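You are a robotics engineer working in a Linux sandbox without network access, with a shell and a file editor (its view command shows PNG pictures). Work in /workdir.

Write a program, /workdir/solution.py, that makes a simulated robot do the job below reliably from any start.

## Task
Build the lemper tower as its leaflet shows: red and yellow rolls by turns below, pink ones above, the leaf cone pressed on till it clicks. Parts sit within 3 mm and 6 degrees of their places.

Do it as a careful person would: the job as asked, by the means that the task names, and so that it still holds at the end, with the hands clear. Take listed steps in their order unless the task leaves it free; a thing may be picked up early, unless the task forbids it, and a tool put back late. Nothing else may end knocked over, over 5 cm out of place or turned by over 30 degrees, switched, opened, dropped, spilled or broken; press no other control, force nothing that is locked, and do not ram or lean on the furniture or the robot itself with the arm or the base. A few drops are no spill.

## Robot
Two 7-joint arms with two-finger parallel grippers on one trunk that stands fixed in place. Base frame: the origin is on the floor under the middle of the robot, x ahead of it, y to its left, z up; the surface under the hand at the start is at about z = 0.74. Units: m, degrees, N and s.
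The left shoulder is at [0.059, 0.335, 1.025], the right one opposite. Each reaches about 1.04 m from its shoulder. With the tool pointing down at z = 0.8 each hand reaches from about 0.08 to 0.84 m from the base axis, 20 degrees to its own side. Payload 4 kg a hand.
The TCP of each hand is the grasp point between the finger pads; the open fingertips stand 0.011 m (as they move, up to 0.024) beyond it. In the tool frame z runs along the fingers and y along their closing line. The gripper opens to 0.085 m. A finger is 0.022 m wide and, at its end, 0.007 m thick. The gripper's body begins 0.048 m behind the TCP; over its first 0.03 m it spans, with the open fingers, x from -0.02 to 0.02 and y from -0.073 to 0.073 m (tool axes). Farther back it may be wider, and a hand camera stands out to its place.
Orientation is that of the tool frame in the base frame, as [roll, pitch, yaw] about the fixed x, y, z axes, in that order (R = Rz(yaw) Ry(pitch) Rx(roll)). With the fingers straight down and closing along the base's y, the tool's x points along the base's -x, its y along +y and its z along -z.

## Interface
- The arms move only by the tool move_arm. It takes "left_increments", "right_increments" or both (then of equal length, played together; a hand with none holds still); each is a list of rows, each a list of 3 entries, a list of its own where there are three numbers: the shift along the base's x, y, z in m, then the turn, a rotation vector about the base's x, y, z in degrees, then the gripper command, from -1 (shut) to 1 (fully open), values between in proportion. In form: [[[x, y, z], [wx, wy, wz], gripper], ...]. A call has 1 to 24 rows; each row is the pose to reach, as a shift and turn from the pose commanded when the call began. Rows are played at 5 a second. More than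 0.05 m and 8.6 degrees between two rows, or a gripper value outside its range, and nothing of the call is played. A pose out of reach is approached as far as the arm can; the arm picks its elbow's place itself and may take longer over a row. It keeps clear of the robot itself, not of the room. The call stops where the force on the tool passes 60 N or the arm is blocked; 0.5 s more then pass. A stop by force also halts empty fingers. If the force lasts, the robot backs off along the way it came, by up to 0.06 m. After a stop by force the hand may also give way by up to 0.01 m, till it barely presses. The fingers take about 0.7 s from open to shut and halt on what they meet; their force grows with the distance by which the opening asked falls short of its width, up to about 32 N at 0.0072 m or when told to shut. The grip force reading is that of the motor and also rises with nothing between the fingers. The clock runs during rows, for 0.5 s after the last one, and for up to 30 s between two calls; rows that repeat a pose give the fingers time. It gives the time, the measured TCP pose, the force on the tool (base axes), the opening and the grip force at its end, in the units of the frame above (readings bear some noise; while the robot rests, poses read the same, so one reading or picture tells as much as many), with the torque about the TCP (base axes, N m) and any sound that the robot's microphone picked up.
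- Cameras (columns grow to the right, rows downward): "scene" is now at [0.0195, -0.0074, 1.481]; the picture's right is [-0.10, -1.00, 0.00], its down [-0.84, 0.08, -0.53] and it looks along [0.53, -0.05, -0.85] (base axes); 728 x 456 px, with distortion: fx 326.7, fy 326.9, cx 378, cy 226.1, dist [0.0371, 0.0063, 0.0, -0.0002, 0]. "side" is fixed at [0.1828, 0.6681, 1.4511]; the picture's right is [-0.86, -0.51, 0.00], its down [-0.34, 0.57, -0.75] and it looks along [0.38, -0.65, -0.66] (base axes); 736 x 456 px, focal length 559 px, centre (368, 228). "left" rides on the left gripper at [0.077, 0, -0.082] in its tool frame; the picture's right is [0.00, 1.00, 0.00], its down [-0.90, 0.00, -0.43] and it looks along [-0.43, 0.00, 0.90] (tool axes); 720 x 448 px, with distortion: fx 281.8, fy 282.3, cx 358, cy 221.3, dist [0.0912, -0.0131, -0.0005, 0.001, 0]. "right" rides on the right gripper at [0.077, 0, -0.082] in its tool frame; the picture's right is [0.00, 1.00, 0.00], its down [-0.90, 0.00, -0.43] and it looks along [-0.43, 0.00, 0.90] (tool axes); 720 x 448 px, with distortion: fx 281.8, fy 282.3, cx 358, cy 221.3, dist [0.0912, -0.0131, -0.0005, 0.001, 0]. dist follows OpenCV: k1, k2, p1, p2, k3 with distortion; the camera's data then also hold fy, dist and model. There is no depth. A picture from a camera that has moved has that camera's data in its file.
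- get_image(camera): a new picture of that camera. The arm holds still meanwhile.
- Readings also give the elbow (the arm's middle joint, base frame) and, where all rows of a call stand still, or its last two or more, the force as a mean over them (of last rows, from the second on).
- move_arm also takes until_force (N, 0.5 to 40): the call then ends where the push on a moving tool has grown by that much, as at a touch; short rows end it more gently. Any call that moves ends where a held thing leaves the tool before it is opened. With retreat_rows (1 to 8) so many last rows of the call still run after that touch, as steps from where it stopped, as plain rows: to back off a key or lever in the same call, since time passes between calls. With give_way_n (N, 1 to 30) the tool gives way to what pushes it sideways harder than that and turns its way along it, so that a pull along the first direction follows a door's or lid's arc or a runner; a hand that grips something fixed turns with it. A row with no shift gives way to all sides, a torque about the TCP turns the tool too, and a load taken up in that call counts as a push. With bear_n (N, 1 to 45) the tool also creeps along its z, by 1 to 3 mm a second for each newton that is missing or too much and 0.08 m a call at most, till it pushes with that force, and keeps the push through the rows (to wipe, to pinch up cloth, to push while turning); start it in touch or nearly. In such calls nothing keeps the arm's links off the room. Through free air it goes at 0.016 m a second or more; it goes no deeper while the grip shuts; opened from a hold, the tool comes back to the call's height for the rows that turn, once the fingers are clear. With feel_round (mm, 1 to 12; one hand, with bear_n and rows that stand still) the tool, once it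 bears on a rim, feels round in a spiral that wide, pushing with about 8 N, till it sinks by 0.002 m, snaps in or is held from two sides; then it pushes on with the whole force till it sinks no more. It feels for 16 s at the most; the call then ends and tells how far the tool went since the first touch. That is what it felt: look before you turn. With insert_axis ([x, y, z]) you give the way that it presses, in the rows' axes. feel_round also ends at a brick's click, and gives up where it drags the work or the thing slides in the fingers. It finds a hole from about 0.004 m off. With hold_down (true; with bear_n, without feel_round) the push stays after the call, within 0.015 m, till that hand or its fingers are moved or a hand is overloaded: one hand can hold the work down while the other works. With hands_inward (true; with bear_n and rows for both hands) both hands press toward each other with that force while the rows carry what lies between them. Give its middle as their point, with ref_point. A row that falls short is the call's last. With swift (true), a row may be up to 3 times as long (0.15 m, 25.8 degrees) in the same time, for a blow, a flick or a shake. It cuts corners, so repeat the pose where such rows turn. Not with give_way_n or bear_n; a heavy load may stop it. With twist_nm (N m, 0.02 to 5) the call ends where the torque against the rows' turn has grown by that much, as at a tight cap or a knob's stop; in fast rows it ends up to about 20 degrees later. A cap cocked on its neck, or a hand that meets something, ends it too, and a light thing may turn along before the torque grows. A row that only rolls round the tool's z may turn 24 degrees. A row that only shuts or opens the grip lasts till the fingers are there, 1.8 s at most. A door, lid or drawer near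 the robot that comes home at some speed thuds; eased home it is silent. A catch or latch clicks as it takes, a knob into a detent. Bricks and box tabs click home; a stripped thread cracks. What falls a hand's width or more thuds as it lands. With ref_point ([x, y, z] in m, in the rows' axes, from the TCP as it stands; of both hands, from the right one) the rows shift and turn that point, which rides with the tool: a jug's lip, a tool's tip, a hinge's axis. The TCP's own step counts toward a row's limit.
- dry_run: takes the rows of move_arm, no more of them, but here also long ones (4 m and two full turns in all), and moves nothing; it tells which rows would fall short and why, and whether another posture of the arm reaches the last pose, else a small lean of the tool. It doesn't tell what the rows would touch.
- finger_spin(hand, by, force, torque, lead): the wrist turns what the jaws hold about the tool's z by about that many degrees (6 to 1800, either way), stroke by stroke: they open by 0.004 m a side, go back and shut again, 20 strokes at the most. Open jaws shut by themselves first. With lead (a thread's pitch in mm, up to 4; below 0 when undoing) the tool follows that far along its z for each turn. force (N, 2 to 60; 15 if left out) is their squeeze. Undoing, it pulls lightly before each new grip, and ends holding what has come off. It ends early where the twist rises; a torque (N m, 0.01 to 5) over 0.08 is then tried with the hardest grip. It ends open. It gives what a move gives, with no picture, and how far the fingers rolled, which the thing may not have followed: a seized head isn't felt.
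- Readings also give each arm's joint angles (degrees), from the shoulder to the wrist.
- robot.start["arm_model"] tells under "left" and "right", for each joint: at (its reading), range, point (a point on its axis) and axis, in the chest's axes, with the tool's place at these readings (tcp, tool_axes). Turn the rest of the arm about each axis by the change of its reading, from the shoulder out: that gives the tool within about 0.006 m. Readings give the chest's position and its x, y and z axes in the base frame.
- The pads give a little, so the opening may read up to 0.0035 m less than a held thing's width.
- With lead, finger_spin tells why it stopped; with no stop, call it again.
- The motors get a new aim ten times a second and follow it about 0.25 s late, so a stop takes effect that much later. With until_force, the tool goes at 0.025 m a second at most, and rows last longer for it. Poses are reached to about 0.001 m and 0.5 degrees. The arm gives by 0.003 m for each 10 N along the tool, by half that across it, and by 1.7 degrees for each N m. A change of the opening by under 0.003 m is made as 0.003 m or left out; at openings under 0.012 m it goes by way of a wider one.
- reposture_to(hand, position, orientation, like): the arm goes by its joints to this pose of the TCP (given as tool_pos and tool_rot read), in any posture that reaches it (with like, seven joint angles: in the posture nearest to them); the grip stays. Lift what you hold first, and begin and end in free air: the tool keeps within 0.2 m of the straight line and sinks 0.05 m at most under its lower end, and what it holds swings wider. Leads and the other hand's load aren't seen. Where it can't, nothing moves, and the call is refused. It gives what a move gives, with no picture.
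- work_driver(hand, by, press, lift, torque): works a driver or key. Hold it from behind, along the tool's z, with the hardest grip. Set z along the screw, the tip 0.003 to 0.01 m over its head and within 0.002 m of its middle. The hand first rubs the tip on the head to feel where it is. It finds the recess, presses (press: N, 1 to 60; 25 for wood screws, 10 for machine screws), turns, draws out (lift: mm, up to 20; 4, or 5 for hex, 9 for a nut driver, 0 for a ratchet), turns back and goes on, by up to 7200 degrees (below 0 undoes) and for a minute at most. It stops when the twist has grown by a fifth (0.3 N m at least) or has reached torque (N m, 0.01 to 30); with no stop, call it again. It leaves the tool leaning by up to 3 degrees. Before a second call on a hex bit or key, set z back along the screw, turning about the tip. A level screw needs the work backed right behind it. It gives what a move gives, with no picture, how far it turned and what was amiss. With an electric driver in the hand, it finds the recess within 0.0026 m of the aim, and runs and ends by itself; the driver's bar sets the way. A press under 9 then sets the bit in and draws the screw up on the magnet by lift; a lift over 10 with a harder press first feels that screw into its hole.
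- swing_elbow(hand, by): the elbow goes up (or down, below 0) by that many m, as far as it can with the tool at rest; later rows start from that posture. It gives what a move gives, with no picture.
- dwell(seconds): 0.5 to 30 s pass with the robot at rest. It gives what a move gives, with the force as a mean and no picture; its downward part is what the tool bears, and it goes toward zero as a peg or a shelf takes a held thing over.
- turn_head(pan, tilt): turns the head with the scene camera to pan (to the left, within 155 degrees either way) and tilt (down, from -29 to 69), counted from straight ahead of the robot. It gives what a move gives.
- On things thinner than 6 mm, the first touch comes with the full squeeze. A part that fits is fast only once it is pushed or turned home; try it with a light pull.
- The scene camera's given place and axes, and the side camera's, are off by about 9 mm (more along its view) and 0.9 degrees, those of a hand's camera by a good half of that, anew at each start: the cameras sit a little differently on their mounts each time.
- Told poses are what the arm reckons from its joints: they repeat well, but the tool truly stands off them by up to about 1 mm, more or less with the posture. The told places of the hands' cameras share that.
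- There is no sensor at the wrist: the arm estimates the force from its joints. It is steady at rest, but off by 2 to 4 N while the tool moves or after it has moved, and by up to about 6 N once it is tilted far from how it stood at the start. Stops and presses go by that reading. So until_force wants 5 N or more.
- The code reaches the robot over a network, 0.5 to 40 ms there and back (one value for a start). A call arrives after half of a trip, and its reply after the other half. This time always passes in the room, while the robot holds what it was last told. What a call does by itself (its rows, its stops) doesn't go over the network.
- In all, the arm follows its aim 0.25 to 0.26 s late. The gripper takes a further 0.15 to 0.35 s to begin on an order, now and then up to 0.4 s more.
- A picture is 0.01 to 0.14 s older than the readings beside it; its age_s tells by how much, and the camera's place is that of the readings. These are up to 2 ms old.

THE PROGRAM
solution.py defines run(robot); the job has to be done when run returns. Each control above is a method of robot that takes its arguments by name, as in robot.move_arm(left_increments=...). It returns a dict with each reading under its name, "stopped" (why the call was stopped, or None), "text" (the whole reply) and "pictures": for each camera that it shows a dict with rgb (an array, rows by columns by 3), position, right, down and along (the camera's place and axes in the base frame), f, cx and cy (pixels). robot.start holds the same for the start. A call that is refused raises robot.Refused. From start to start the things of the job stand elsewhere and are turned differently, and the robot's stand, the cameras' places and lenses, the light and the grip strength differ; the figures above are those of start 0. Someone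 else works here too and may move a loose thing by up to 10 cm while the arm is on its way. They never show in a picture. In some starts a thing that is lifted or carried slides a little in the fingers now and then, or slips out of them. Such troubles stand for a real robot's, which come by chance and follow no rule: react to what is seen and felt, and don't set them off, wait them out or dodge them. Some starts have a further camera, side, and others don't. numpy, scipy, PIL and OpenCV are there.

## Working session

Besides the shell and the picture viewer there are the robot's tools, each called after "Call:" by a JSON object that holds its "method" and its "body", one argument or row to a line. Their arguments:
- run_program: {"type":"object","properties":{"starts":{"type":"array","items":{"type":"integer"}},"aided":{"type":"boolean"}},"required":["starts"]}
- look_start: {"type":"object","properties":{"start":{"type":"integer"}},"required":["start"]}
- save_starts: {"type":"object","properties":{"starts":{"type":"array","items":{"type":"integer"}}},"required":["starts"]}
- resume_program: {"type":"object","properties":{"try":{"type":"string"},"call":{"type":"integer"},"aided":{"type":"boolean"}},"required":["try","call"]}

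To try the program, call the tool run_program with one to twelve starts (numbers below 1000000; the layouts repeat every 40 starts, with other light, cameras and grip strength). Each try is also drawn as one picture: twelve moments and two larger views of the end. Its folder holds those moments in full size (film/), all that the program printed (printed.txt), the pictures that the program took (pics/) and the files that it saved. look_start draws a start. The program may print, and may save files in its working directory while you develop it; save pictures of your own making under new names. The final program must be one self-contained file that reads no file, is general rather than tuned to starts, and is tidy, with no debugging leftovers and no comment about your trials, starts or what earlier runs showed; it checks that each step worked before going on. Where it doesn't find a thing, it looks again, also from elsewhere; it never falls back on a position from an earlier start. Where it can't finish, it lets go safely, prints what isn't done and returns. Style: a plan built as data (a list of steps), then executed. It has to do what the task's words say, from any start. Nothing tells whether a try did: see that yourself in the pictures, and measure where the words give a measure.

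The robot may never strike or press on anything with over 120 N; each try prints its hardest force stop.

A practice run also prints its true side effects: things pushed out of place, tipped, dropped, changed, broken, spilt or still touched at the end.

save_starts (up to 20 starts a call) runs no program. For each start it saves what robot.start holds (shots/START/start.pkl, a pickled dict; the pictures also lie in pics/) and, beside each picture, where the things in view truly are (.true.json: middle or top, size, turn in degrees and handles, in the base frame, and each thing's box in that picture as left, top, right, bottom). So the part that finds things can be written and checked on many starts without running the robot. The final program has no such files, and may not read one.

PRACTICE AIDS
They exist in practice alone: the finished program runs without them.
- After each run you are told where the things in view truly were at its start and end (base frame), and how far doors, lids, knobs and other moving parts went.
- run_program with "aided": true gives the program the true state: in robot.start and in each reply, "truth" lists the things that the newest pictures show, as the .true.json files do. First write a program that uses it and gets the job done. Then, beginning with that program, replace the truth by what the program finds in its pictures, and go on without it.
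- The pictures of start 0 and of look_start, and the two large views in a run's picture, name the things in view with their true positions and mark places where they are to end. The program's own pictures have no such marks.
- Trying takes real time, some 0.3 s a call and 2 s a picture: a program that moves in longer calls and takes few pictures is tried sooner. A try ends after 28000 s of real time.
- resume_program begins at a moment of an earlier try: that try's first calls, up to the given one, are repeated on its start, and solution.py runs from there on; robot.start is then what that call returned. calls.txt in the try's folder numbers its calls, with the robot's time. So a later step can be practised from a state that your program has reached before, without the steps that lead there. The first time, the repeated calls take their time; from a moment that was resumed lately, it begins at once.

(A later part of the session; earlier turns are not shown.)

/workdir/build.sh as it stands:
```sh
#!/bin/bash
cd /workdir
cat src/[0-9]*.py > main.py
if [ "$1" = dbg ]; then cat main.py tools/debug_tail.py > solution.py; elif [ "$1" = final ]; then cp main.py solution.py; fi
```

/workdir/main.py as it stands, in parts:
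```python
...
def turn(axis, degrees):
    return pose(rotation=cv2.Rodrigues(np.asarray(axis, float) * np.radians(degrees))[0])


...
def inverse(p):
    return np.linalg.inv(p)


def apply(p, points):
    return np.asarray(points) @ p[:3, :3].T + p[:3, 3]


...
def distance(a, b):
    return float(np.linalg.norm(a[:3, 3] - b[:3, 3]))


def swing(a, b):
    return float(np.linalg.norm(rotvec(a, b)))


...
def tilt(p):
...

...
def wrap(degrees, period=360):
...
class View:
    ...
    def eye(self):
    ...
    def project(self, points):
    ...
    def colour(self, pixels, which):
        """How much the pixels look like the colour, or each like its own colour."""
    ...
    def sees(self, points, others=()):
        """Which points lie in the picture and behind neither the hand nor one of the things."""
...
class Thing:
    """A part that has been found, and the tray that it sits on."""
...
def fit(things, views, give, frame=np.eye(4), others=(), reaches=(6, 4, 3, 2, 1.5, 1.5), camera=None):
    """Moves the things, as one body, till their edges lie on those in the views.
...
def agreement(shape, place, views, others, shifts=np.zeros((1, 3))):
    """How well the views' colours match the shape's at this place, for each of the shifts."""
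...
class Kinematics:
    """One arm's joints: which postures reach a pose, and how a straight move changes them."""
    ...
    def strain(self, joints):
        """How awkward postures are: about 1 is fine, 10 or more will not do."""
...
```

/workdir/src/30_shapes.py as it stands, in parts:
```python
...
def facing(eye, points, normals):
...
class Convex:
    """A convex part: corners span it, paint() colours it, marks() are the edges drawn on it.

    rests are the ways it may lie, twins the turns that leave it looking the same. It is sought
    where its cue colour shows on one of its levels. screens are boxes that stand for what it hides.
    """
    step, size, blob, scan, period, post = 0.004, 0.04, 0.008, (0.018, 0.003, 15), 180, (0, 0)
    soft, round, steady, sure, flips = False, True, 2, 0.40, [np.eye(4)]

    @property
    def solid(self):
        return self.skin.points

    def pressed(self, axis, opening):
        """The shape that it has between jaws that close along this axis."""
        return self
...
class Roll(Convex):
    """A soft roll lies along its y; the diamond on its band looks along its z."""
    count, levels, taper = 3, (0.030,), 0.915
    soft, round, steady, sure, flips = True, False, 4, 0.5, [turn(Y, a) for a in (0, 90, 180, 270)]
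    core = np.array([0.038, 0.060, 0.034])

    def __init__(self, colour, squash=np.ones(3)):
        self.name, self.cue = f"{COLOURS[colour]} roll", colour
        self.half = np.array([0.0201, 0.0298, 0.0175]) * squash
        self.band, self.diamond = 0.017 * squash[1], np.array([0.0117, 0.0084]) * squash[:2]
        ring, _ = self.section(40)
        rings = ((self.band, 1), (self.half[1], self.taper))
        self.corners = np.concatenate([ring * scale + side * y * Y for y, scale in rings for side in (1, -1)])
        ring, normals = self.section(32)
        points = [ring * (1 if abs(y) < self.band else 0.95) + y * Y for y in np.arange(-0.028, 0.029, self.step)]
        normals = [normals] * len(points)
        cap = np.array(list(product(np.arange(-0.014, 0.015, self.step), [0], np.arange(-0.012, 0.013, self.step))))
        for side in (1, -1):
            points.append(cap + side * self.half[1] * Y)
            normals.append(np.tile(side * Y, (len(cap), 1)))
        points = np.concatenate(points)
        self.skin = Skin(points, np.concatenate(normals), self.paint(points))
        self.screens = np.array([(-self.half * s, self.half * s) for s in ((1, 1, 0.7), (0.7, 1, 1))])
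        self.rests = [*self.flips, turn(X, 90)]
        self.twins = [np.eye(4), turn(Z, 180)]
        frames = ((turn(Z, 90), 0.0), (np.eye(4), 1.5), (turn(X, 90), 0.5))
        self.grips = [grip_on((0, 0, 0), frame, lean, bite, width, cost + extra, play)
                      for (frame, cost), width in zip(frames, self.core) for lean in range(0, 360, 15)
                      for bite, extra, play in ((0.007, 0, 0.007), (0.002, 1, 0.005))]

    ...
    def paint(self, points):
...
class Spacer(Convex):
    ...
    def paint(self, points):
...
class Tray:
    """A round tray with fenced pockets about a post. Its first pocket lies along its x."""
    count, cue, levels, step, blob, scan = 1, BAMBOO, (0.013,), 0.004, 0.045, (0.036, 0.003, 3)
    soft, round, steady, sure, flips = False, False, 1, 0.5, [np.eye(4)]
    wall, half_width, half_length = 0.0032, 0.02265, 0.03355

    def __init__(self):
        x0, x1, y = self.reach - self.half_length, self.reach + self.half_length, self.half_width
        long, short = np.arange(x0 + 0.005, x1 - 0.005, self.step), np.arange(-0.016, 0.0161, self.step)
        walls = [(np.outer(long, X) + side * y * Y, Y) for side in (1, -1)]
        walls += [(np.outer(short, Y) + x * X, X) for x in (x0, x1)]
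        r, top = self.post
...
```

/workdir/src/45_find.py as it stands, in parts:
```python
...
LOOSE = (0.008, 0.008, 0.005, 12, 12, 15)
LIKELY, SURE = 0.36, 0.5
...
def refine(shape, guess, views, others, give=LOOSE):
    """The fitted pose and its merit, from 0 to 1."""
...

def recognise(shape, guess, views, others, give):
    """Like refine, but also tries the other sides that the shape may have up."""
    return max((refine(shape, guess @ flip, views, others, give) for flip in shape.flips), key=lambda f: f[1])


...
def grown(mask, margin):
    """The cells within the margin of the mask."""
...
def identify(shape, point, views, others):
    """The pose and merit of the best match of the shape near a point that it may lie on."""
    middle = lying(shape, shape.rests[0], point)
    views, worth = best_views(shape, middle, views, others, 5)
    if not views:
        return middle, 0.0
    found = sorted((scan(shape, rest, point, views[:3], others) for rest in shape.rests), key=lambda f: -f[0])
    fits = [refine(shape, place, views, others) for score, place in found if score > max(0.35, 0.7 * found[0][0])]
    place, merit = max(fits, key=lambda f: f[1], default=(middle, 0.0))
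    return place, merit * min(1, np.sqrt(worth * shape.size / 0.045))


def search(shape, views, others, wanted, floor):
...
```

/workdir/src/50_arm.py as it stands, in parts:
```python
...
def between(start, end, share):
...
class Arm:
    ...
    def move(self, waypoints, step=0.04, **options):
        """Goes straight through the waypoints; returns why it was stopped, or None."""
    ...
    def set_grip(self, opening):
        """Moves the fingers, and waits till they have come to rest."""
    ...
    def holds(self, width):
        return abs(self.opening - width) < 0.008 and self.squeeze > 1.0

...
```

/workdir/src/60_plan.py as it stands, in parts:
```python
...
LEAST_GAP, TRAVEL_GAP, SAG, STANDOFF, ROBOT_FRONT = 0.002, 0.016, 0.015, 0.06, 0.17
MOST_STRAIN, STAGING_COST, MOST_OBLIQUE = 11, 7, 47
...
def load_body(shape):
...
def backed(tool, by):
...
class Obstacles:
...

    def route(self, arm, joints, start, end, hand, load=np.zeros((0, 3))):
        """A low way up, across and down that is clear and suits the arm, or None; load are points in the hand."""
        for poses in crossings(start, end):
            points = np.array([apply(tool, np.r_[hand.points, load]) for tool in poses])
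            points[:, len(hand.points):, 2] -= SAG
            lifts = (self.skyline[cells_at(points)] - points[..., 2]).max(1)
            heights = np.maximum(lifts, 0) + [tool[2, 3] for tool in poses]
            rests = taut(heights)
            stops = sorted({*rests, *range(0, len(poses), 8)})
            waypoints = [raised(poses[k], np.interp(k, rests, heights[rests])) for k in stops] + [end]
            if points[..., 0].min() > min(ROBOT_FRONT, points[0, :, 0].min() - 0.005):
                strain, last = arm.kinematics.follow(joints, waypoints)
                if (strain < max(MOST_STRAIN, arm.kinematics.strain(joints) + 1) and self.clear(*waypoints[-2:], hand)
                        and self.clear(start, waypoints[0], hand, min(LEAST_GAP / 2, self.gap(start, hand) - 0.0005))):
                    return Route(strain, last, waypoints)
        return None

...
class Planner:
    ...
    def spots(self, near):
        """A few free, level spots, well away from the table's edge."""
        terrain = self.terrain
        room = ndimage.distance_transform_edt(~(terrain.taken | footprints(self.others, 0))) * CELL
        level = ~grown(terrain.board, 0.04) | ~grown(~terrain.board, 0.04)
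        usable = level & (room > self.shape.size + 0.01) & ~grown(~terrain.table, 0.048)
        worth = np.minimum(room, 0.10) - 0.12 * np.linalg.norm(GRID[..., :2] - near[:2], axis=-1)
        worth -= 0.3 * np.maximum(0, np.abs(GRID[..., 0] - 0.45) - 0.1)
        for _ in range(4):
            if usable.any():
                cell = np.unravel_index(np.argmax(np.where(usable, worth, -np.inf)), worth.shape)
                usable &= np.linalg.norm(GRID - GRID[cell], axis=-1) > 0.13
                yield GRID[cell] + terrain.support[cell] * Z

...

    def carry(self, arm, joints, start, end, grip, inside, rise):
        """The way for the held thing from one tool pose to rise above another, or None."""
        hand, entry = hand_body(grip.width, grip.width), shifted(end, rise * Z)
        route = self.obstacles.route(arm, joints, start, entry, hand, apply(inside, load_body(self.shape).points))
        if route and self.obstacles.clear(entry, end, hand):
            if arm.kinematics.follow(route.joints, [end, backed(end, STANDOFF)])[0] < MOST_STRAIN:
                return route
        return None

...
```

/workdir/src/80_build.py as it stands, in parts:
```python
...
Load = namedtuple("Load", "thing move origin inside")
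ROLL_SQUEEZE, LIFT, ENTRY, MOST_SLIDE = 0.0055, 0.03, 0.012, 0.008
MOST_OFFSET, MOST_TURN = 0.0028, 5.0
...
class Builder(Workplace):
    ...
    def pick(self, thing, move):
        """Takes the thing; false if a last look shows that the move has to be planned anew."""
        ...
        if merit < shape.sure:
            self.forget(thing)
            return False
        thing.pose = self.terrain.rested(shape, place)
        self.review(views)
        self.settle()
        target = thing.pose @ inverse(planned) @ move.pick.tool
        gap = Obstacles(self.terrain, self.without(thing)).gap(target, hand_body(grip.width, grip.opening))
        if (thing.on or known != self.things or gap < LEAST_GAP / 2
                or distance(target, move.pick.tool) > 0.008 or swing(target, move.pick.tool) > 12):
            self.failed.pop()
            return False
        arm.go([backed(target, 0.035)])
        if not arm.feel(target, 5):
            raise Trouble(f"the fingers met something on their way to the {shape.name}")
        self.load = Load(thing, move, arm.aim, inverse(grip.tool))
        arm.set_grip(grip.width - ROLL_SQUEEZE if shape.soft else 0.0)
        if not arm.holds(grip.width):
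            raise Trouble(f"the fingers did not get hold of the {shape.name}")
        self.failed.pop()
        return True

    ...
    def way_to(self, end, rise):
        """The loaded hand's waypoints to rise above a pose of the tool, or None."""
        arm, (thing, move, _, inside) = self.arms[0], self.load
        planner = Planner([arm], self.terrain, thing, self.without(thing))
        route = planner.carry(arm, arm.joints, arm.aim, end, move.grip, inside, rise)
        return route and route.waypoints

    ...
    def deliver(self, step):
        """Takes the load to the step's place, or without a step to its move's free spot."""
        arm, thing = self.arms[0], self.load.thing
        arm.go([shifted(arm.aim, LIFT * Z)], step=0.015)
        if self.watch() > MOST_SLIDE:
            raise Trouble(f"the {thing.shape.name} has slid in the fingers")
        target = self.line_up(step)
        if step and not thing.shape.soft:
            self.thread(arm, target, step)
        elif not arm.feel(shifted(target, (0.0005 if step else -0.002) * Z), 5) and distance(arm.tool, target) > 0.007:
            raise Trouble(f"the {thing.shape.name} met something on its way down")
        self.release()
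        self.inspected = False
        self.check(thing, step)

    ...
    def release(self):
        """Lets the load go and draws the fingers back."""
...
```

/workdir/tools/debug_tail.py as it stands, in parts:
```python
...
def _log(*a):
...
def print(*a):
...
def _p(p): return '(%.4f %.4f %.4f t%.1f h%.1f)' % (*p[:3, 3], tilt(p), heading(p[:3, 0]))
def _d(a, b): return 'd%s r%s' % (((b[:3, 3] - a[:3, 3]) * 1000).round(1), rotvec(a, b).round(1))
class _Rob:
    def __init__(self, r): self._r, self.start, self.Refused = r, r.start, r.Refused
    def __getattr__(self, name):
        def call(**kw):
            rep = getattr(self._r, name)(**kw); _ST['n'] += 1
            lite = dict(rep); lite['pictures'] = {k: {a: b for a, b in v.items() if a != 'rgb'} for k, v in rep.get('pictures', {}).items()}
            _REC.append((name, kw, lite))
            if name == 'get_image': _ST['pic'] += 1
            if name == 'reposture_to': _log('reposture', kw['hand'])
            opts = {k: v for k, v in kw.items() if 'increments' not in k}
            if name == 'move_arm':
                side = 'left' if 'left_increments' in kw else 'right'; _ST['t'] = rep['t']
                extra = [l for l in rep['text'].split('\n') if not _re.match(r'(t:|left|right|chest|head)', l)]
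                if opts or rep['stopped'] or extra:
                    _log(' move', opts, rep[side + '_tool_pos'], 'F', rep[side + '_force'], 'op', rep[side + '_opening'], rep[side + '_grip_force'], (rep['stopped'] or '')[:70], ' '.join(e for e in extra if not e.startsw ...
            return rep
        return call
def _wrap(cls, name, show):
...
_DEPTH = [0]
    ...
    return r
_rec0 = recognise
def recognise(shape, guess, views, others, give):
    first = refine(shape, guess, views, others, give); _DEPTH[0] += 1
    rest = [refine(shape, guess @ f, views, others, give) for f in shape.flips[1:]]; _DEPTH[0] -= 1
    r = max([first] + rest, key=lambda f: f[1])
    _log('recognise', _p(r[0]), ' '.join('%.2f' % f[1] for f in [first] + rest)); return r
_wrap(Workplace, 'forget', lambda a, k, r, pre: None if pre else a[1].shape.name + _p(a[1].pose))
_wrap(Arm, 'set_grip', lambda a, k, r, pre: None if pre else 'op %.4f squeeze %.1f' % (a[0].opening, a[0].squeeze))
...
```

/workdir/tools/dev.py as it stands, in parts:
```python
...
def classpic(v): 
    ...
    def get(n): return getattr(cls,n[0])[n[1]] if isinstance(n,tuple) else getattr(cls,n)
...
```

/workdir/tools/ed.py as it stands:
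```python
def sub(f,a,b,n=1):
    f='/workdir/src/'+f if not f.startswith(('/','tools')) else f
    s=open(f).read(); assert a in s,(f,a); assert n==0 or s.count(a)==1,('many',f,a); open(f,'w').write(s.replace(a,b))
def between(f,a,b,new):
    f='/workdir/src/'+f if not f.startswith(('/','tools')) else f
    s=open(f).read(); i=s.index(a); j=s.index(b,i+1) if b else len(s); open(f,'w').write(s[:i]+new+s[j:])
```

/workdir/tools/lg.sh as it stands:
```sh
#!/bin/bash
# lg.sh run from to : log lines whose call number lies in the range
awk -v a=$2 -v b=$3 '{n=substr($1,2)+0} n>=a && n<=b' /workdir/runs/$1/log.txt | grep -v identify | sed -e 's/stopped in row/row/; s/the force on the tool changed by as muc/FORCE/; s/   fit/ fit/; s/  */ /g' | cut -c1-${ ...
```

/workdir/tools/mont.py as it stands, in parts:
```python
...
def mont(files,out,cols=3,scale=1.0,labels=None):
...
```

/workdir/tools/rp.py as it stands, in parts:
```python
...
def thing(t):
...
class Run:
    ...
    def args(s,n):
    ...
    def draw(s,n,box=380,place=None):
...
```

View /workdir/view/a.png

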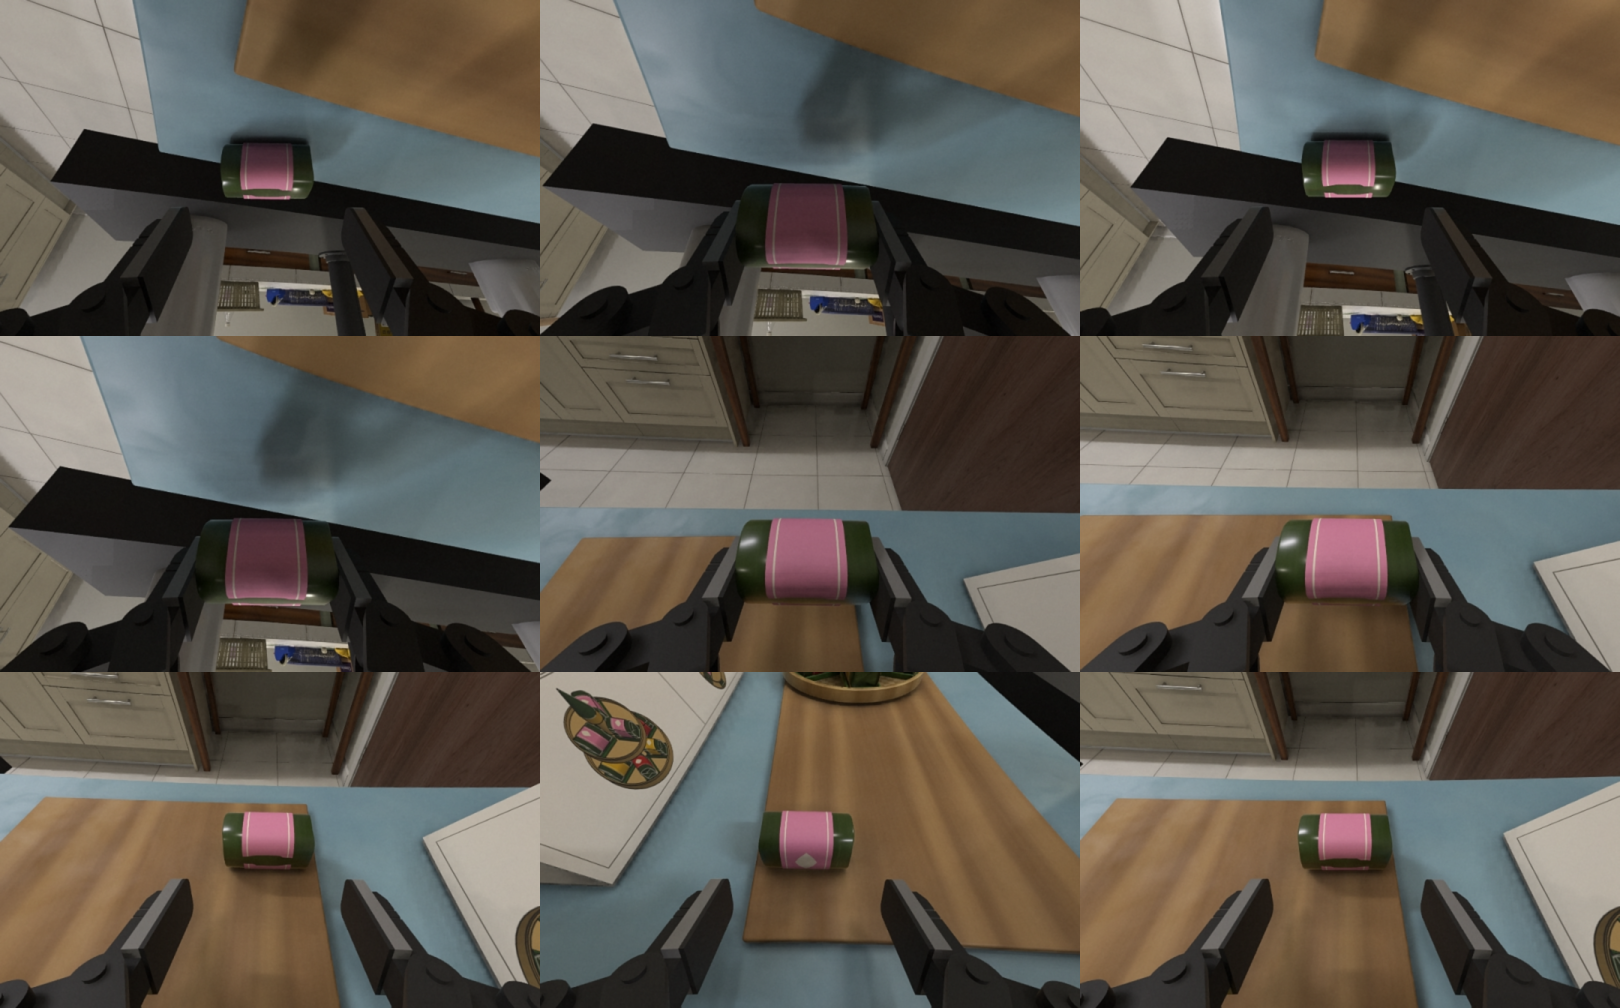

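```bash
cd /workdir && cat > /tmp/t3.py <<'EOF'
import sys,time; sys.path.insert(0,'/workdir/tools')
from rp import *
R=Run('013_start3'); ims=[]
for n in (105,106,107,96):
    (th,vs,give,_,ot),_=R.args(n); v=vs[-1]; p=R.fits[n]['result'][0]; s=th[0].shape
    ims.append(draw(v,s,p,others=ot,box=380))
    uv=v.project(apply(p,s.corners)); x0,y0=(uv.min(0)-12).astype(int); x1,y1=(uv.max(0)+12).astype(int); sc=380/max(x1-x0,y1-y0)
    ims.append(cv2.resize(classpic(v)[y0:y1,x0:x1],None,fx=sc,fy=sc,interpolation=cv2.INTER_NEAREST))
    print([ (round(fit([Thing(s,p@f)],vs,give,others=ot)[1],2),round(agreement(s,fit([Thing(s,p@f)],vs,give,others=ot)[0],vs,ot)[0],2)) for f in s.flips])
mont(ims,'/workdir/view/a.png',4)
EOF
python3 /tmp/t3.py
```

```text
[(0.77, np.float64(0.84)), (0.56, np.float64(0.67)), (0.66, np.float64(0.74)), (0.63, np.float64(0.72))]
[(0.72, np.float64(0.84)), (0.41, np.float64(0.71)), (0.73, np.float64(0.88)), (0.47, np.float64(0.78))]
[(0.68, np.float64(0.76)), (0.5, np.float64(0.69)), (0.77, np.float64(0.84)), (0.44, np.float64(0.63))]
[(0.73, np.float64(0.94)), (0.52, np.float64(0.77)), (0.64, np.float64(0.78)), (0.46, np.float64(0.72))]
```

View /workdir/view/a.png

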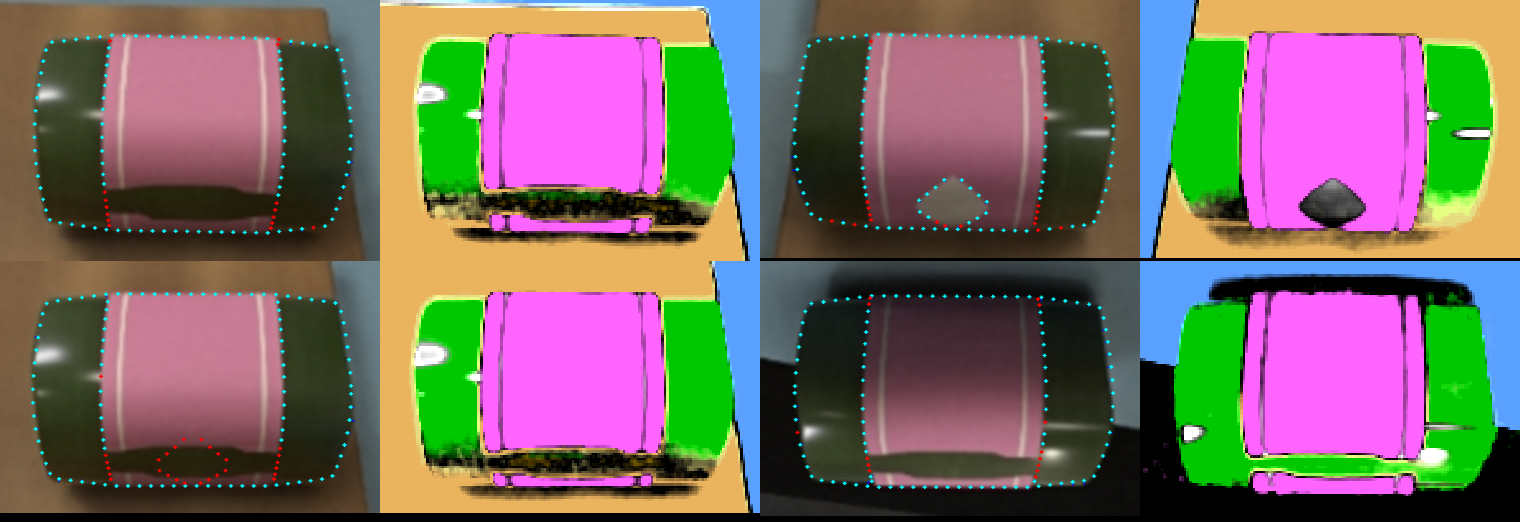

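```bash
cd /workdir && cat > /tmp/t4.py <<'EOF'
import sys,time; sys.path.insert(0,'/workdir/tools')
from rp import *
R=Run('013_start22'); K=Kinematics(R.start,'right')
for c in (315,335,357):
    rep=[r for r in R.rec[:c] if r[0]!='get_image'][-1][2]; j=np.array(rep['right_joint angles']); print(c,j,K.strain(j),rep['right_tool_pos'])
print(K.limits.T)
for c in (309,311,329,331,351,353,415,417,423,425,431):
    rep=[r for r in R.rec[:c] if r[0]!='get_image'][-1][2]; j=np.array(rep['right_joint angles']); print(c,j,K.strain(j).round(1),rep['right_tool_pos'])
EOF
python3 /tmp/t4.py; tools/lg.sh 013_start22 306 360 | grep 'fit#.*cone'
```

```text
315 [ 2.9 82.6 -4.3 21.6 52.  96.  66.5] 1.0822336675849396 [0.7161, -0.5173, 0.8097]
335 [-0.4 77.3 -4.2 28.3 44.7 90.2 66.4] 0.4965609999999999 [0.7149, -0.5253, 0.8068]
357 [ 0.3 78.3 -3.  26.5 44.3 91.2 67.5] 0.5718249999999998 [0.7162, -0.5237, 0.8079]
[[-175. -126. -175.    2. -175. -117. -175.]
 [ 175.  126.  175.  145.  175.  117.  175.]]
309 [  7.1  87.7  -4.4   8.7  52.8 103.1  70.6] 10.0 [0.7259, -0.47, 0.8157]
311 [  5.4  88.3  -4.3  10.2  52.5 101.1  69.6] 8.0 [0.7235, -0.4905, 0.8005]
329 [ 2.  78.4 -6.  21.2 43.7 95.4 68.7] 0.8 [0.7258, -0.4852, 0.8225]
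331 [ 1.6 80.4 -4.7 21.9 44.7 94.  67.6] 0.9 [0.7218, -0.5018, 0.8028]
351 [ 2.4 77.7 -5.  23.2 43.4 94.2 68.3] 0.5 [0.7259, -0.4843, 0.8229]
353 [ 2.1 79.7 -3.6 23.9 44.5 92.8 66.9] 0.7 [0.722, -0.5007, 0.8031]
415 [-15.2  67.4  -1.7  37.7 -22.1  90.3 -55.3] 0.2 [0.6868, -0.3652, 0.8326]
417 [-13.8  69.2  -2.3  44.  -22.8  82.8 -53.6] 0.2 [0.6798, -0.3401, 0.78]
423 [ 35.9  47.9 -10.4 124.8 -46.4 -76.7  11.8] 0.2 [0.6153, -0.0952, 0.9285]
425 [ 35.2  51.1 -10.9 124.4 -45.3 -79.   10.2] 0.1 [0.6165, -0.0965, 0.9098]
431 [ 36.4  57.4  -9.4 123.1 -43.8 -84.3   5.6] 0.1 [0.6181, -0.095, 0.8818]
[310 p95] fit#130 cone 1 v2 d[ 2. -0.8 0.7] r[ 0.3 -0.2 -1. ] share 0.56 
[316 p96] fit#131 cone 1 v1 d[ 0. -2.1 0.9] r[-3. 0.3 -0.6] share 0.89 
[330 p100] fit#132 cone 1 v2 d[ 0.2 -2. 0.3] r[-2.3 0.5 -0.4] share 0.62 
[336 p101] fit#133 cone 1 v1 d[ 0.2 -0.8 0.8] r[-2.1 0.9 0.4] share 0.75 
[352 p106] fit#134 cone 1 v2 d[ 0.3 -1.3 0.1] r[-2.3 0.4 -0.5] share 0.63 
[358 p107] fit#135 cone 1 v1 d[ 0. -1.6 -1. ] r[-0.9 0.6 0.4] share 0.69 
```

```bash
cd /workdir && cat > /tmp/e4.py <<'EOF'
import sys; sys.path.insert(0,'/workdir/tools')
from ed import *
sub('45_find.py','''def recognise(shape, guess, views, others, give):
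    """Like refine, but also tries the other sides that the shape may have up."""
    return max((refine(shape, guess @ flip, views, others, give) for flip in shape.flips), key=lambda f: f[1])
''','''def band_match(roll, place, views, others):
    """How well the views show the band as broken by the diamond on top and by the gap below, from 0 to 1."""
    points, normals, banded = roll.band_spots
    hits = total = 1e-6
    for view in views:
        weights = np.maximum(facing(apply(inverse(place), view.eye), points, normals) - 0.2, 0)
        weights = weights * view.sees(apply(place, points), others)
        hits += weights @ (1 - np.abs(view.colour(view.project(apply(place, points)), roll.cue) - banded))
        total += weights.sum()
    return hits / total


def recognise(shape, guess, views, others, give=LOOSE):
    """Like refine, but also tries the other sides that a roll may have up."""
    if not isinstance(shape, Roll):
        return refine(shape, guess, views, others, give)
    fits = [refine(shape, guess @ flip, views, others, give) for flip in shape.rests[:4]]
    scores = [merit ** 0.5 * band_match(shape, place, views, others) for place, merit in fits]
    return fits[np.argmax(np.multiply(scores, (1.08, 1, 1, 1)))]
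''')
sub('45_find.py','''    place, merit = max(fits, key=lambda f: f[1], default=(middle, 0.0))
''','''    place, merit = max(fits, key=lambda f: f[1], default=(middle, 0.0))
    if merit > 0.8 * LIKELY:
        place, merit = recognise(shape, place, views, others)
''')
sub('30_shapes.py','soft, round, steady, sure, flips = False, True, 2, 0.40, [np.eye(4)]','soft, round, steady, sure = False, True, 2, 0.40')
sub('30_shapes.py','soft, round, steady, sure, flips = True, False, 4, 0.5, [turn(Y, a) for a in (0, 90, 180, 270)]','soft, round, steady, sure = True, False, 4, 0.5')
sub('30_shapes.py','soft, round, steady, sure, flips = False, False, 1, 0.5, [np.eye(4)]','soft, round, steady, sure = False, False, 1, 0.5')
sub('30_shapes.py','''        self.rests = [*self.flips, turn(X, 90)]
''','''        normals = np.repeat([Z, X, -Z, -X], 5, 0)
        points = normals * self.half + np.outer(np.tile((-0.0115, -0.003, 0, 0.003, 0.0115), 4), Y)
        self.band_spots = points, normals, self.paint(points) == colour
        self.rests = [*(turn(Y, a) for a in (0, 90, 180, 270)), turn(X, 90)]
''')
sub('60_plan.py','level = ~grown(terrain.board, 0.04) | ~grown(~terrain.board, 0.04)','level = ~grown(terrain.board, 0.05) | ~grown(~terrain.board, 0.05)')
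sub('60_plan.py','''    def route(self, arm, joints, start, end, hand, load=np.zeros((0, 3))):''','''    def route(self, arm, joints, start, end, hand, load=np.zeros((0, 3)), most_strain=MOST_STRAIN):''')
sub('60_plan.py','''if (strain < max(MOST_STRAIN, arm.kinematics.strain(joints) + 1)''','''if (strain < max(most_strain, arm.kinematics.strain(joints) + 1)''')
sub('60_plan.py','''    def carry(self, arm, joints, start, end, grip, inside, rise):''','''    def carry(self, arm, joints, start, end, grip, inside, rise, most_strain=MOST_STRAIN):''')
sub('60_plan.py','''        route = self.obstacles.route(arm, joints, start, entry, hand, apply(inside, load_body(self.shape).points))
''','''        load = apply(inside, load_body(self.shape).points)
        route = self.obstacles.route(arm, joints, start, entry, hand, load, most_strain)
''')
sub('60_plan.py','''[end, backed(end, STANDOFF)])[0] < MOST_STRAIN:''','''[end, backed(end, STANDOFF)])[0] < most_strain:''')
sub('80_build.py','move.grip, inside, rise)\n        return route and','move.grip, inside, rise, MOST_STRAIN + 4)\n        return route and')
sub('80_build.py','ROLL_SQUEEZE, LIFT, ENTRY, MOST_SLIDE = 0.0055,','SOFT_GRIP, LIFT, ENTRY, MOST_SLIDE = 0.85,')
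sub('80_build.py','arm.set_grip(grip.width - ROLL_SQUEEZE if shape.soft else 0.0)','arm.set_grip(grip.width * SOFT_GRIP if shape.soft else 0.0)')
sub('50_arm.py','return abs(self.opening - width) < 0.008 and self.squeeze > 1.0','return 0.7 < self.opening / width < 1.2 and self.squeeze > 1.0')
sub('80_build.py','''        if (thing.on or known != self.things or gap < LEAST_GAP / 2
                or distance(target, move.pick.tool) > 0.008 or swing(target, move.pick.tool) > 12):
            self.failed.pop()
            return False
''','''        if thing.on or known != self.things:
            self.failed.pop()
            return False
        if gap < LEAST_GAP / 2 or distance(target, move.pick.tool) > 0.008 or swing(target, move.pick.tool) > 12:
            return False
''')
sub('80_build.py','''        self.failed.pop()
        return True''','''        return True''')
sub('80_build.py','''        self.release()
        self.inspected = False
''','''        self.release()
        self.inspected, self.failed = False, []
''')
between('tools/debug_tail.py','_rec0 = recognise','_wrap(Workplace, \'forget\'','''_rec0 = recognise
def recognise(shape, guess, views, others, give=LOOSE):
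    if _DEPTH[0]: return _rec0(shape, guess, views, others, give)
    first = refine(shape, guess, views, others, give); _DEPTH[0] += 1
    r = _rec0(shape, guess, views, others, give); _DEPTH[0] -= 1
    _log('recognise', shape.name, _p(r[0]), 'merit %.2f' % r[1], 'FLIPPED' if swing(r[0], first[0]) > 45 and shape.soft else '', 'band %.2f' % band_match(shape, r[0], views, others) if shape.soft else ''); return r
''')
sub('tools/debug_tail.py','''            if name == 'reposture_to':''','''            if rep.get('truth'): _truth(rep['truth'])
            if name == 'reposture_to':''')
sub('tools/debug_tail.py','''class _Rob:''','''_TRUE = {}
def _truth(things):
    things = things['things'] if isinstance(things, dict) else things
    for t in things:
        c = np.array(t['centre']); old = _TRUE.setdefault(t['name'], [])
        if 'roll' not in t['name'] and old: old[:] = old[-1:]
        if not any(np.abs(c - o[0]).max() < 0.0015 and (abs(wrap(t['yaw'] - o[1])) < 1.5 or t['name'] in ('leaf cone', 'bamboo spacer')) and abs(t['tilt'] - o[2]) < 3 for o in old):
            old.append((c, t['yaw'], t['tilt'])); _log('TRUE', t['name'], t['centre'], 'yaw', t['yaw'], 'tilt', t['tilt'])
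class _Rob:''')
EOF
python3 /tmp/e4.py && ./build.sh dbg && cat > /tmp/t5.py <<'EOF'
import sys,time; sys.path.insert(0,'/workdir/tools')
from rp import *
for run in ('013_start3','013_start0'):
    R=Run(run); k=0
    for n,f in enumerate(R.fits):
        if 'roll' in f['things'][0][0] and f['reaches'] is None and len(f['things'])==1 and f['give'][0]>0.003:
            if run=='013_start3' and n>109: break
            (th,vs,give,_,ot),_=R.args(n); s=th[0].shape; p=f['result'][0]
            fits=[refine(s,p@fl,vs,ot,give) for fl in s.rests[:4]]
            print(n,s.name,'t%.0f'%tilt(p),' '.join('%.2f/%.2f'%(m,band_match(s,q,vs,ot)) for q,m in fits))
EOF
python3 /tmp/t5.py
```

```text
12 red roll t15 0.81/1.00 0.47/0.40 0.68/0.60 0.48/0.40
19 red roll t1 0.79/1.00 0.53/0.35 0.65/0.60 0.53/0.35
20 red roll t1 0.74/1.00 0.47/0.21 0.63/0.60 0.49/0.40
27 red roll t1 0.73/1.00 0.55/0.40 0.64/0.60 0.55/0.40
28 red roll t1 0.77/1.00 0.49/0.24 0.66/0.60 0.39/0.23
35 red roll t1 0.79/1.00 0.59/0.40 0.71/0.60 0.56/0.40
36 yellow roll t1 0.69/1.00 0.36/0.40 0.59/0.60 0.38/0.33
43 yellow roll t1 0.74/1.00 0.41/0.27 0.66/0.60 0.43/0.27
44 yellow roll t1 0.73/1.00 0.36/0.21 0.61/0.61 0.36/0.21
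51 yellow roll t1 0.81/1.00 0.53/0.40 0.72/0.60 0.52/0.40
52 yellow roll t1 0.74/1.00 0.43/0.21 0.65/0.60 0.46/0.21
59 yellow roll t1 0.81/1.00 0.50/0.40 0.68/0.60 0.49/0.40
80 pink roll t1 0.72/1.00 0.47/0.40 0.63/0.60 0.44/0.40
87 pink roll t1 0.77/1.00 0.58/0.40 0.69/0.60 0.60/0.40
88 pink roll t1 0.81/1.00 0.49/0.40 0.71/0.60 0.50/0.40
95 pink roll t1 0.83/1.00 0.55/0.40 0.73/0.60 0.58/0.40
96 pink roll t178 0.81/1.00 0.56/0.09 0.63/0.81 0.49/0.31
99 pink roll t178 0.81/1.00 0.58/0.13 0.63/0.81 0.50/0.34
100 pink roll t179 0.79/1.00 0.58/0.08 0.61/0.81 0.50/0.30
105 pink roll t91 0.73/1.00 0.50/0.23 0.60/0.83 0.58/0.00
106 pink roll t90 0.71/1.00 0.46/0.40 0.75/0.86 0.53/0.13
107 pink roll t90 0.63/0.87 0.49/0.23 0.74/1.00 0.42/0.55
108 pink roll t89 0.74/1.00 0.46/0.40 0.78/0.86 0.56/0.13
109 pink roll t90 0.61/0.86 0.51/0.11 0.73/1.00 0.46/0.32
12 red roll t2 0.77/1.00 0.47/0.40 0.66/0.60 0.43/0.39
19 red roll t0 0.77/1.00 0.52/0.32 0.68/0.60 0.48/0.30
20 red roll t1 0.82/1.00 0.53/0.40 0.66/0.60 0.53/0.40
28 red roll t1 0.79/1.00 0.57/0.38 0.66/0.60 0.51/0.40
29 red roll t1 0.63/0.88 0.33/0.21 0.55/0.72 0.34/0.21
36 red roll t0 0.71/1.00 0.49/0.24 0.60/0.60 0.47/0.24
37 yellow roll t1 0.60/0.96 0.34/0.25 0.51/0.64 0.37/0.25
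44 yellow roll t1 0.71/1.00 0.46/0.31 0.61/0.60 0.55/0.33
45 yellow roll t1 0.75/1.00 0.46/0.40 0.65/0.60 0.45/0.38
52 yellow roll t1 0.74/1.00 0.53/0.40 0.64/0.60 0.56/0.40
53 yellow roll t91 0.86/1.00 0.44/0.00 0.86/1.00 0.45/0.40
54 yellow roll t89 0.48/0.76 0.43/0.18 0.64/0.98 0.50/0.01
55 yellow roll t91 0.85/1.00 0.53/0.00 0.85/1.00 0.46/0.40
56 yellow roll t90 0.49/0.77 0.45/0.18 0.66/0.97 0.51/0.01
57 yellow roll t90 0.86/1.00 0.43/0.00 0.86/1.00 0.45/0.40
62 yellow roll t90 0.87/1.00 0.51/0.00 0.88/1.00 0.44/0.40
63 yellow roll t90 0.82/1.00 0.31/0.40 0.81/1.00 0.43/0.00
67 yellow roll t90 0.88/1.00 0.49/0.00 0.88/1.00 0.43/0.40
68 yellow roll t91 0.45/0.70 0.49/0.01 0.59/0.96 0.44/0.14
69 yellow roll t90 0.82/1.00 0.34/0.40 0.82/1.00 0.45/0.00
74 yellow roll t90 0.86/1.00 0.52/0.00 0.86/1.00 0.45/0.40
75 yellow roll t90 0.59/0.98 0.61/0.22 0.59/0.72 0.55/0.35
80 yellow roll t1 0.81/1.00 0.64/0.40 0.69/0.60 0.67/0.39
81 yellow roll t1 0.80/1.00 0.51/0.33 0.70/0.60 0.48/0.40
88 yellow roll t1 0.79/1.00 0.56/0.39 0.69/0.60 0.53/0.40
110 pink roll t1 0.81/1.00 0.49/0.40 0.69/0.60 0.48/0.40
118 pink roll t1 0.79/1.00 0.67/0.40 0.68/0.60 0.62/0.40
119 pink roll t1 0.78/1.00 0.44/0.40 0.66/0.60 0.44/0.40
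127 pink roll t3 0.79/1.00 0.64/0.40 0.73/0.60 0.67/0.40
128 pink roll t1 0.79/1.00 0.42/0.40 0.69/0.60 0.48/0.40
135 pink roll t1 0.81/1.00 0.55/0.40 0.70/0.60 0.56/0.40
```

```bash
cd /workdir && python3 - <<'EOF'
import sys; sys.path.insert(0,'tools')
from ed import *
sub('45_find.py','merit ** 0.5 * band_match(shape, place, views, others) for','merit ** 0.5 * band_match(shape, place, views, others) ** 2 for')
EOF
./build.sh dbg && python3 -c "import solution"
```

```text
(no output)
```

Call:
{"method": "run_program", "body": {
  "starts": [3,22,4,29],
  "aided": true
}}

```text
start 3: the program ran to its end; ended at 1242 s after 590 calls; force stops 0; side effects: none; picture: runs/014_start3/film.png
truly, at the start (base frame, m): tower base middle [0.477, -0.104, 0.816], turned -176.0 degrees; bamboo spacer middle [0.458, -0.5, 0.778], turned -165.0 degrees; upper tier middle [0.468, -0.34, 0.773], turned -89.0 degrees; red party roll middle [0.332, 0.066, 0.764], turned -87.0 degrees; yellow party roll middle [0.343, 0.172, 0.766], turned -173.0 degrees; red party roll middle [0.409, 0.276, 0.766], turned -79.0 degrees; yellow party roll middle [0.489, 0.323, 0.766], turned 36.0 degrees; red party roll middle [0.572, 0.266, 0.766], turned 83.0 degrees; yellow party roll middle [0.464, 0.085, 0.766], turned -87.0 degrees; pink party roll middle [0.275, 0.29, 0.757], turned -161.0 degrees; pink party roll middle [0.443, 0.165, 0.766], turned 120.0 degrees; pink party roll middle [0.576, 0.1, 0.766], turned 158.0 degrees; leaf cone middle [0.561, -0.518, 0.762], turned -39.0 degrees; tower parts board middle [0.466, -0.1, 0.744], turned -89.0 degrees; tower leaflet middle [0.768, 0.08, 0.873], turned -93.0 degrees
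truly, at the end (base frame, m): tower base middle [0.477, -0.104, 0.816], turned -176.0 degrees; bamboo spacer middle [0.477, -0.104, 0.79], turned 136.0 degrees; upper tier middle [0.477, -0.103, 0.843], turned -115.0 degrees; red party roll middle [0.482, -0.178, 0.778], turned 3.0 degrees; yellow party roll middle [0.416, -0.145, 0.778], turned 123.0 degrees; red party roll middle [0.41, -0.071, 0.778], turned 64.0 degrees; yellow party roll middle [0.472, -0.03, 0.778], turned -176.0 degrees; red party roll middle [0.538, -0.062, 0.778], turned 123.0 degrees; yellow party roll middle [0.544, -0.136, 0.778], turned -117.0 degrees; pink party roll middle [0.529, -0.125, 0.847], turned -116.0 degrees; pink party roll middle [0.436, -0.132, 0.843], turned -56.0 degrees; pink party roll middle [0.473, -0.054, 0.843], turned 4.0 degrees; leaf cone middle [0.477, -0.104, 0.905], turned 49.0 degrees; sieve disc middle [0.595, -0.635, 0.75], turned -90.0 degrees
[66] Trouble: the right arm was stopped: stopped in row 10 (right hand): the held thing left the tool; the commanded pose is now the measured one.
[144] Trouble: the red roll has slid in the fingers.
[438] Trouble: the pink roll has slid in the fingers.
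[482] Trouble: the pink roll is not seen in the hand.
[519] Trouble: the pink roll is not to be seen.
[542] Trouble: the pink roll is not to be seen.
[565] Trouble: the pink roll is not to be seen.
[588] Trouble: the pink roll is not to be seen.
[590] Not done: pink roll on the upper tier.
pics 192 real 1208s

start 22: the program ran to its end; ended at 911 s after 410 calls; force stops 0; side effects: lt roll7 broken; picture: runs/014_start22/film.png
truly, at the start (base frame, m): tower base middle [0.63, -0.096, 0.816], turned -91.0 degrees; bamboo spacer middle [0.504, -0.492, 0.778], turned 156.0 degrees; upper tier middle [0.627, -0.336, 0.773], turned -91.0 degrees; red party roll middle [0.549, 0.106, 0.766], turned -4.0 degrees; yellow party roll middle [0.521, 0.243, 0.766], turned 106.0 degrees; red party roll middle [0.611, 0.311, 0.766], turned 169.0 degrees; yellow party roll middle [0.712, 0.31, 0.766], turned 9.0 degrees; red party roll middle [0.716, 0.191, 0.766], turned -102.0 degrees; yellow party roll middle [0.637, 0.106, 0.766], turned -8.0 degrees; pink party roll middle [0.528, 0.328, 0.766], turned -24.0 degrees; pink party roll middle [0.634, 0.174, 0.766], turned -95.0 degrees; pink party roll middle [0.716, 0.088, 0.766], turned -89.0 degrees; leaf cone middle [0.719, -0.508, 0.762], turned 33.0 degrees; tower parts board middle [0.63, -0.096, 0.744], turned -91.0 degrees
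truly, at the end (base frame, m): tower base middle [0.63, -0.096, 0.816], turned -91.0 degrees; bamboo spacer middle [0.631, -0.095, 0.79], turned 124.0 degrees; upper tier middle [0.629, -0.096, 0.843], turned 149.0 degrees; red party roll middle [0.668, -0.031, 0.778], turned 150.0 degrees; yellow party roll middle [0.594, -0.033, 0.782], turned 29.0 degrees; red party roll middle [0.555, -0.095, 0.778], turned -91.0 degrees; yellow party roll middle [0.592, -0.16, 0.778], turned -31.0 degrees; red party roll middle [0.667, -0.162, 0.778], turned 29.0 degrees; yellow party roll middle [0.705, -0.097, 0.778], turned -91.0 degrees; pink party roll middle [0.605, -0.052, 0.843], turned -151.0 degrees; pink party roll middle [0.683, 0.229, 0.766], turned -114.0 degrees; pink party roll middle [0.679, -0.096, 0.843], turned -90.0 degrees; leaf cone middle [0.719, -0.508, 0.762], turned 33.0 degrees
[214] Trouble: the left arm was stopped: it fell short of the pose.
[301] Trouble: the left hand has no way to [0.59 0.18 0.84].
[309] Trouble: the pink roll has slipped out of the fingers.
[345] Trouble: the left arm was stopped: stopped in row 4 (left hand): the held thing left the tool; the commanded pose is now the measured one.
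[362] Trouble: the left arm was stopped: stopped in row 3 (left hand): the held thing left the tool; the commanded pose is now the measured one.
[378] Trouble: the fingers did not get hold of the pink roll.
[406] Trouble: the left arm was stopped: stopped in row 3 (left hand): the held thing left the tool; the commanded pose is now the measured one.
[410] Not done: pink roll on the upper tier, cone on the upper tier.
pics 116 real 872s

start 4: the program ran to its end; ended at 929 s after 388 calls; force stops 0; side effects: lt roll4 broken; picture: runs/014_start4/film.png
truly, at the start (base frame, m): tower base middle [0.623, 0.053, 0.816], turned -90.0 degrees; bamboo spacer middle [0.527, -0.413, 0.752], turned -2.0 degrees; upper tier middle [0.621, -0.187, 0.773], turned -90.0 degrees; red party roll middle [0.541, 0.239, 0.766], turned -87.0 degrees; yellow party roll middle [0.492, 0.344, 0.764], turned 99.0 degrees; red party roll middle [0.625, 0.408, 0.766], turned -88.0 degrees; yellow party roll middle [0.682, 0.462, 0.766], turned 95.0 degrees; red party roll middle [0.708, 0.322, 0.766], turned -94.0 degrees; yellow party roll middle [0.624, 0.238, 0.766], turned -88.0 degrees; pink party roll middle [0.544, 0.476, 0.766], turned 71.0 degrees; pink party roll middle [0.593, 0.31, 0.766], turned 21.0 degrees; pink party roll middle [0.707, 0.237, 0.766], turned -88.0 degrees; leaf cone middle [0.663, -0.387, 0.759], turned -29.0 degrees; tower parts board middle [0.623, 0.053, 0.744], turned -90.0 degrees
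truly, at the end (base frame, m): tower base middle [0.623, 0.053, 0.816], turned -90.0 degrees; bamboo spacer middle [0.527, -0.413, 0.752], turned -2.0 degrees; upper tier middle [0.621, -0.187, 0.773], turned -90.0 degrees; red party roll middle [0.547, 0.054, 0.778], turned 90.0 degrees; yellow party roll middle [0.491, 0.344, 0.764], turned 99.0 degrees; red party roll middle [0.66, 0.117, 0.778], turned -31.0 degrees; yellow party roll middle [0.682, 0.462, 0.766], turned 95.0 degrees; red party roll middle [0.708, 0.323, 0.766], turned -94.0 degrees; yellow party roll middle [0.624, 0.238, 0.766], turned -88.0 degrees; pink party roll middle [0.544, 0.476, 0.766], turned 71.0 degrees; pink party roll middle [0.593, 0.31, 0.766], turned 21.0 degrees; pink party roll middle [0.439, -0.071, 0.757], turned 179.0 degrees; leaf cone middle [0.663, -0.387, 0.759], turned -29.0 degrees
[87] Trouble: the fingers did not get hold of the red roll.
[187] Trouble: there is no way to bring the red roll to its place.
[231] Trouble: there is no way to bring the red roll to its place.
[275] Trouble: there is no way to bring the red roll to its place.
[331] Trouble: there is no way to bring the red roll to its place.
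[386] Trouble: there is no way to bring the red roll to its place.
[388] Not done: red roll on the base, yellow roll on the base, yellow roll on the base, yellow roll on the base, spacer on the base, upper tier on the base, pink roll on the up
pics 131 real 794s

start 29: the program ran to its end; ended at 568 s after 289 calls; force stops 0; side effects: none; picture: runs/014_start29/film.png
truly, at the start (base frame, m): tower base middle [0.582, -0.034, 0.816], turned -89.0 degrees; bamboo spacer middle [0.561, -0.447, 0.778], turned 88.0 degrees; upper tier middle [0.585, -0.274, 0.773], turned -89.0 degrees; red party roll middle [0.481, 0.158, 0.766], turned 173.0 degrees; yellow party roll middle [0.497, 0.235, 0.766], turned -93.0 degrees; red party roll middle [0.542, 0.391, 0.766], turned 0.0 degrees; yellow party roll middle [0.66, 0.343, 0.766], turned -27.0 degrees; red party roll middle [0.664, 0.213, 0.766], turned 89.0 degrees; yellow party roll middle [0.581, 0.151, 0.766], turned -87.0 degrees; pink party roll middle [0.475, 0.317, 0.766], turned -9.0 degrees; pink party roll middle [0.58, 0.236, 0.766], turned -93.0 degrees; pink party roll middle [0.664, 0.152, 0.766], turned -87.0 degrees; leaf cone middle [0.71, -0.465, 0.762], turned -5.0 degrees; tower parts board middle [0.582, -0.034, 0.744], turned -89.0 degrees; tower leaflet middle [0.868, 0.096, 0.873], turned -78.0 degrees
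truly, at the end (base frame, m): tower base middle [0.583, -0.034, 0.816], turned -89.0 degrees; bamboo spacer middle [0.583, -0.034, 0.79], turned 175.0 degrees; upper tier middle [0.583, -0.034, 0.843], turned -89.0 degrees; red party roll middle [0.619, 0.031, 0.778], turned 151.0 degrees; yellow party roll middle [0.546, -0.099, 0.778], turned 150.0 degrees; red party roll middle [0.508, -0.036, 0.778], turned -90.0 degrees; yellow party roll middle [0.657, -0.033, 0.778], turned -90.0 degrees; red party roll middle [0.62, -0.099, 0.778], turned 31.0 degrees; yellow party roll middle [0.544, 0.031, 0.778], turned 30.0 degrees; pink party roll middle [0.634, -0.034, 0.843], turned -90.0 degrees; pink party roll middle [0.558, 0.009, 0.843], turned -150.0 degrees; pink party roll middle [0.56, -0.078, 0.843], turned 151.0 degrees; leaf cone middle [0.583, -0.034, 0.905], turned -89.0 degrees
[289] The tower is built.
pics 89 real 592s
```

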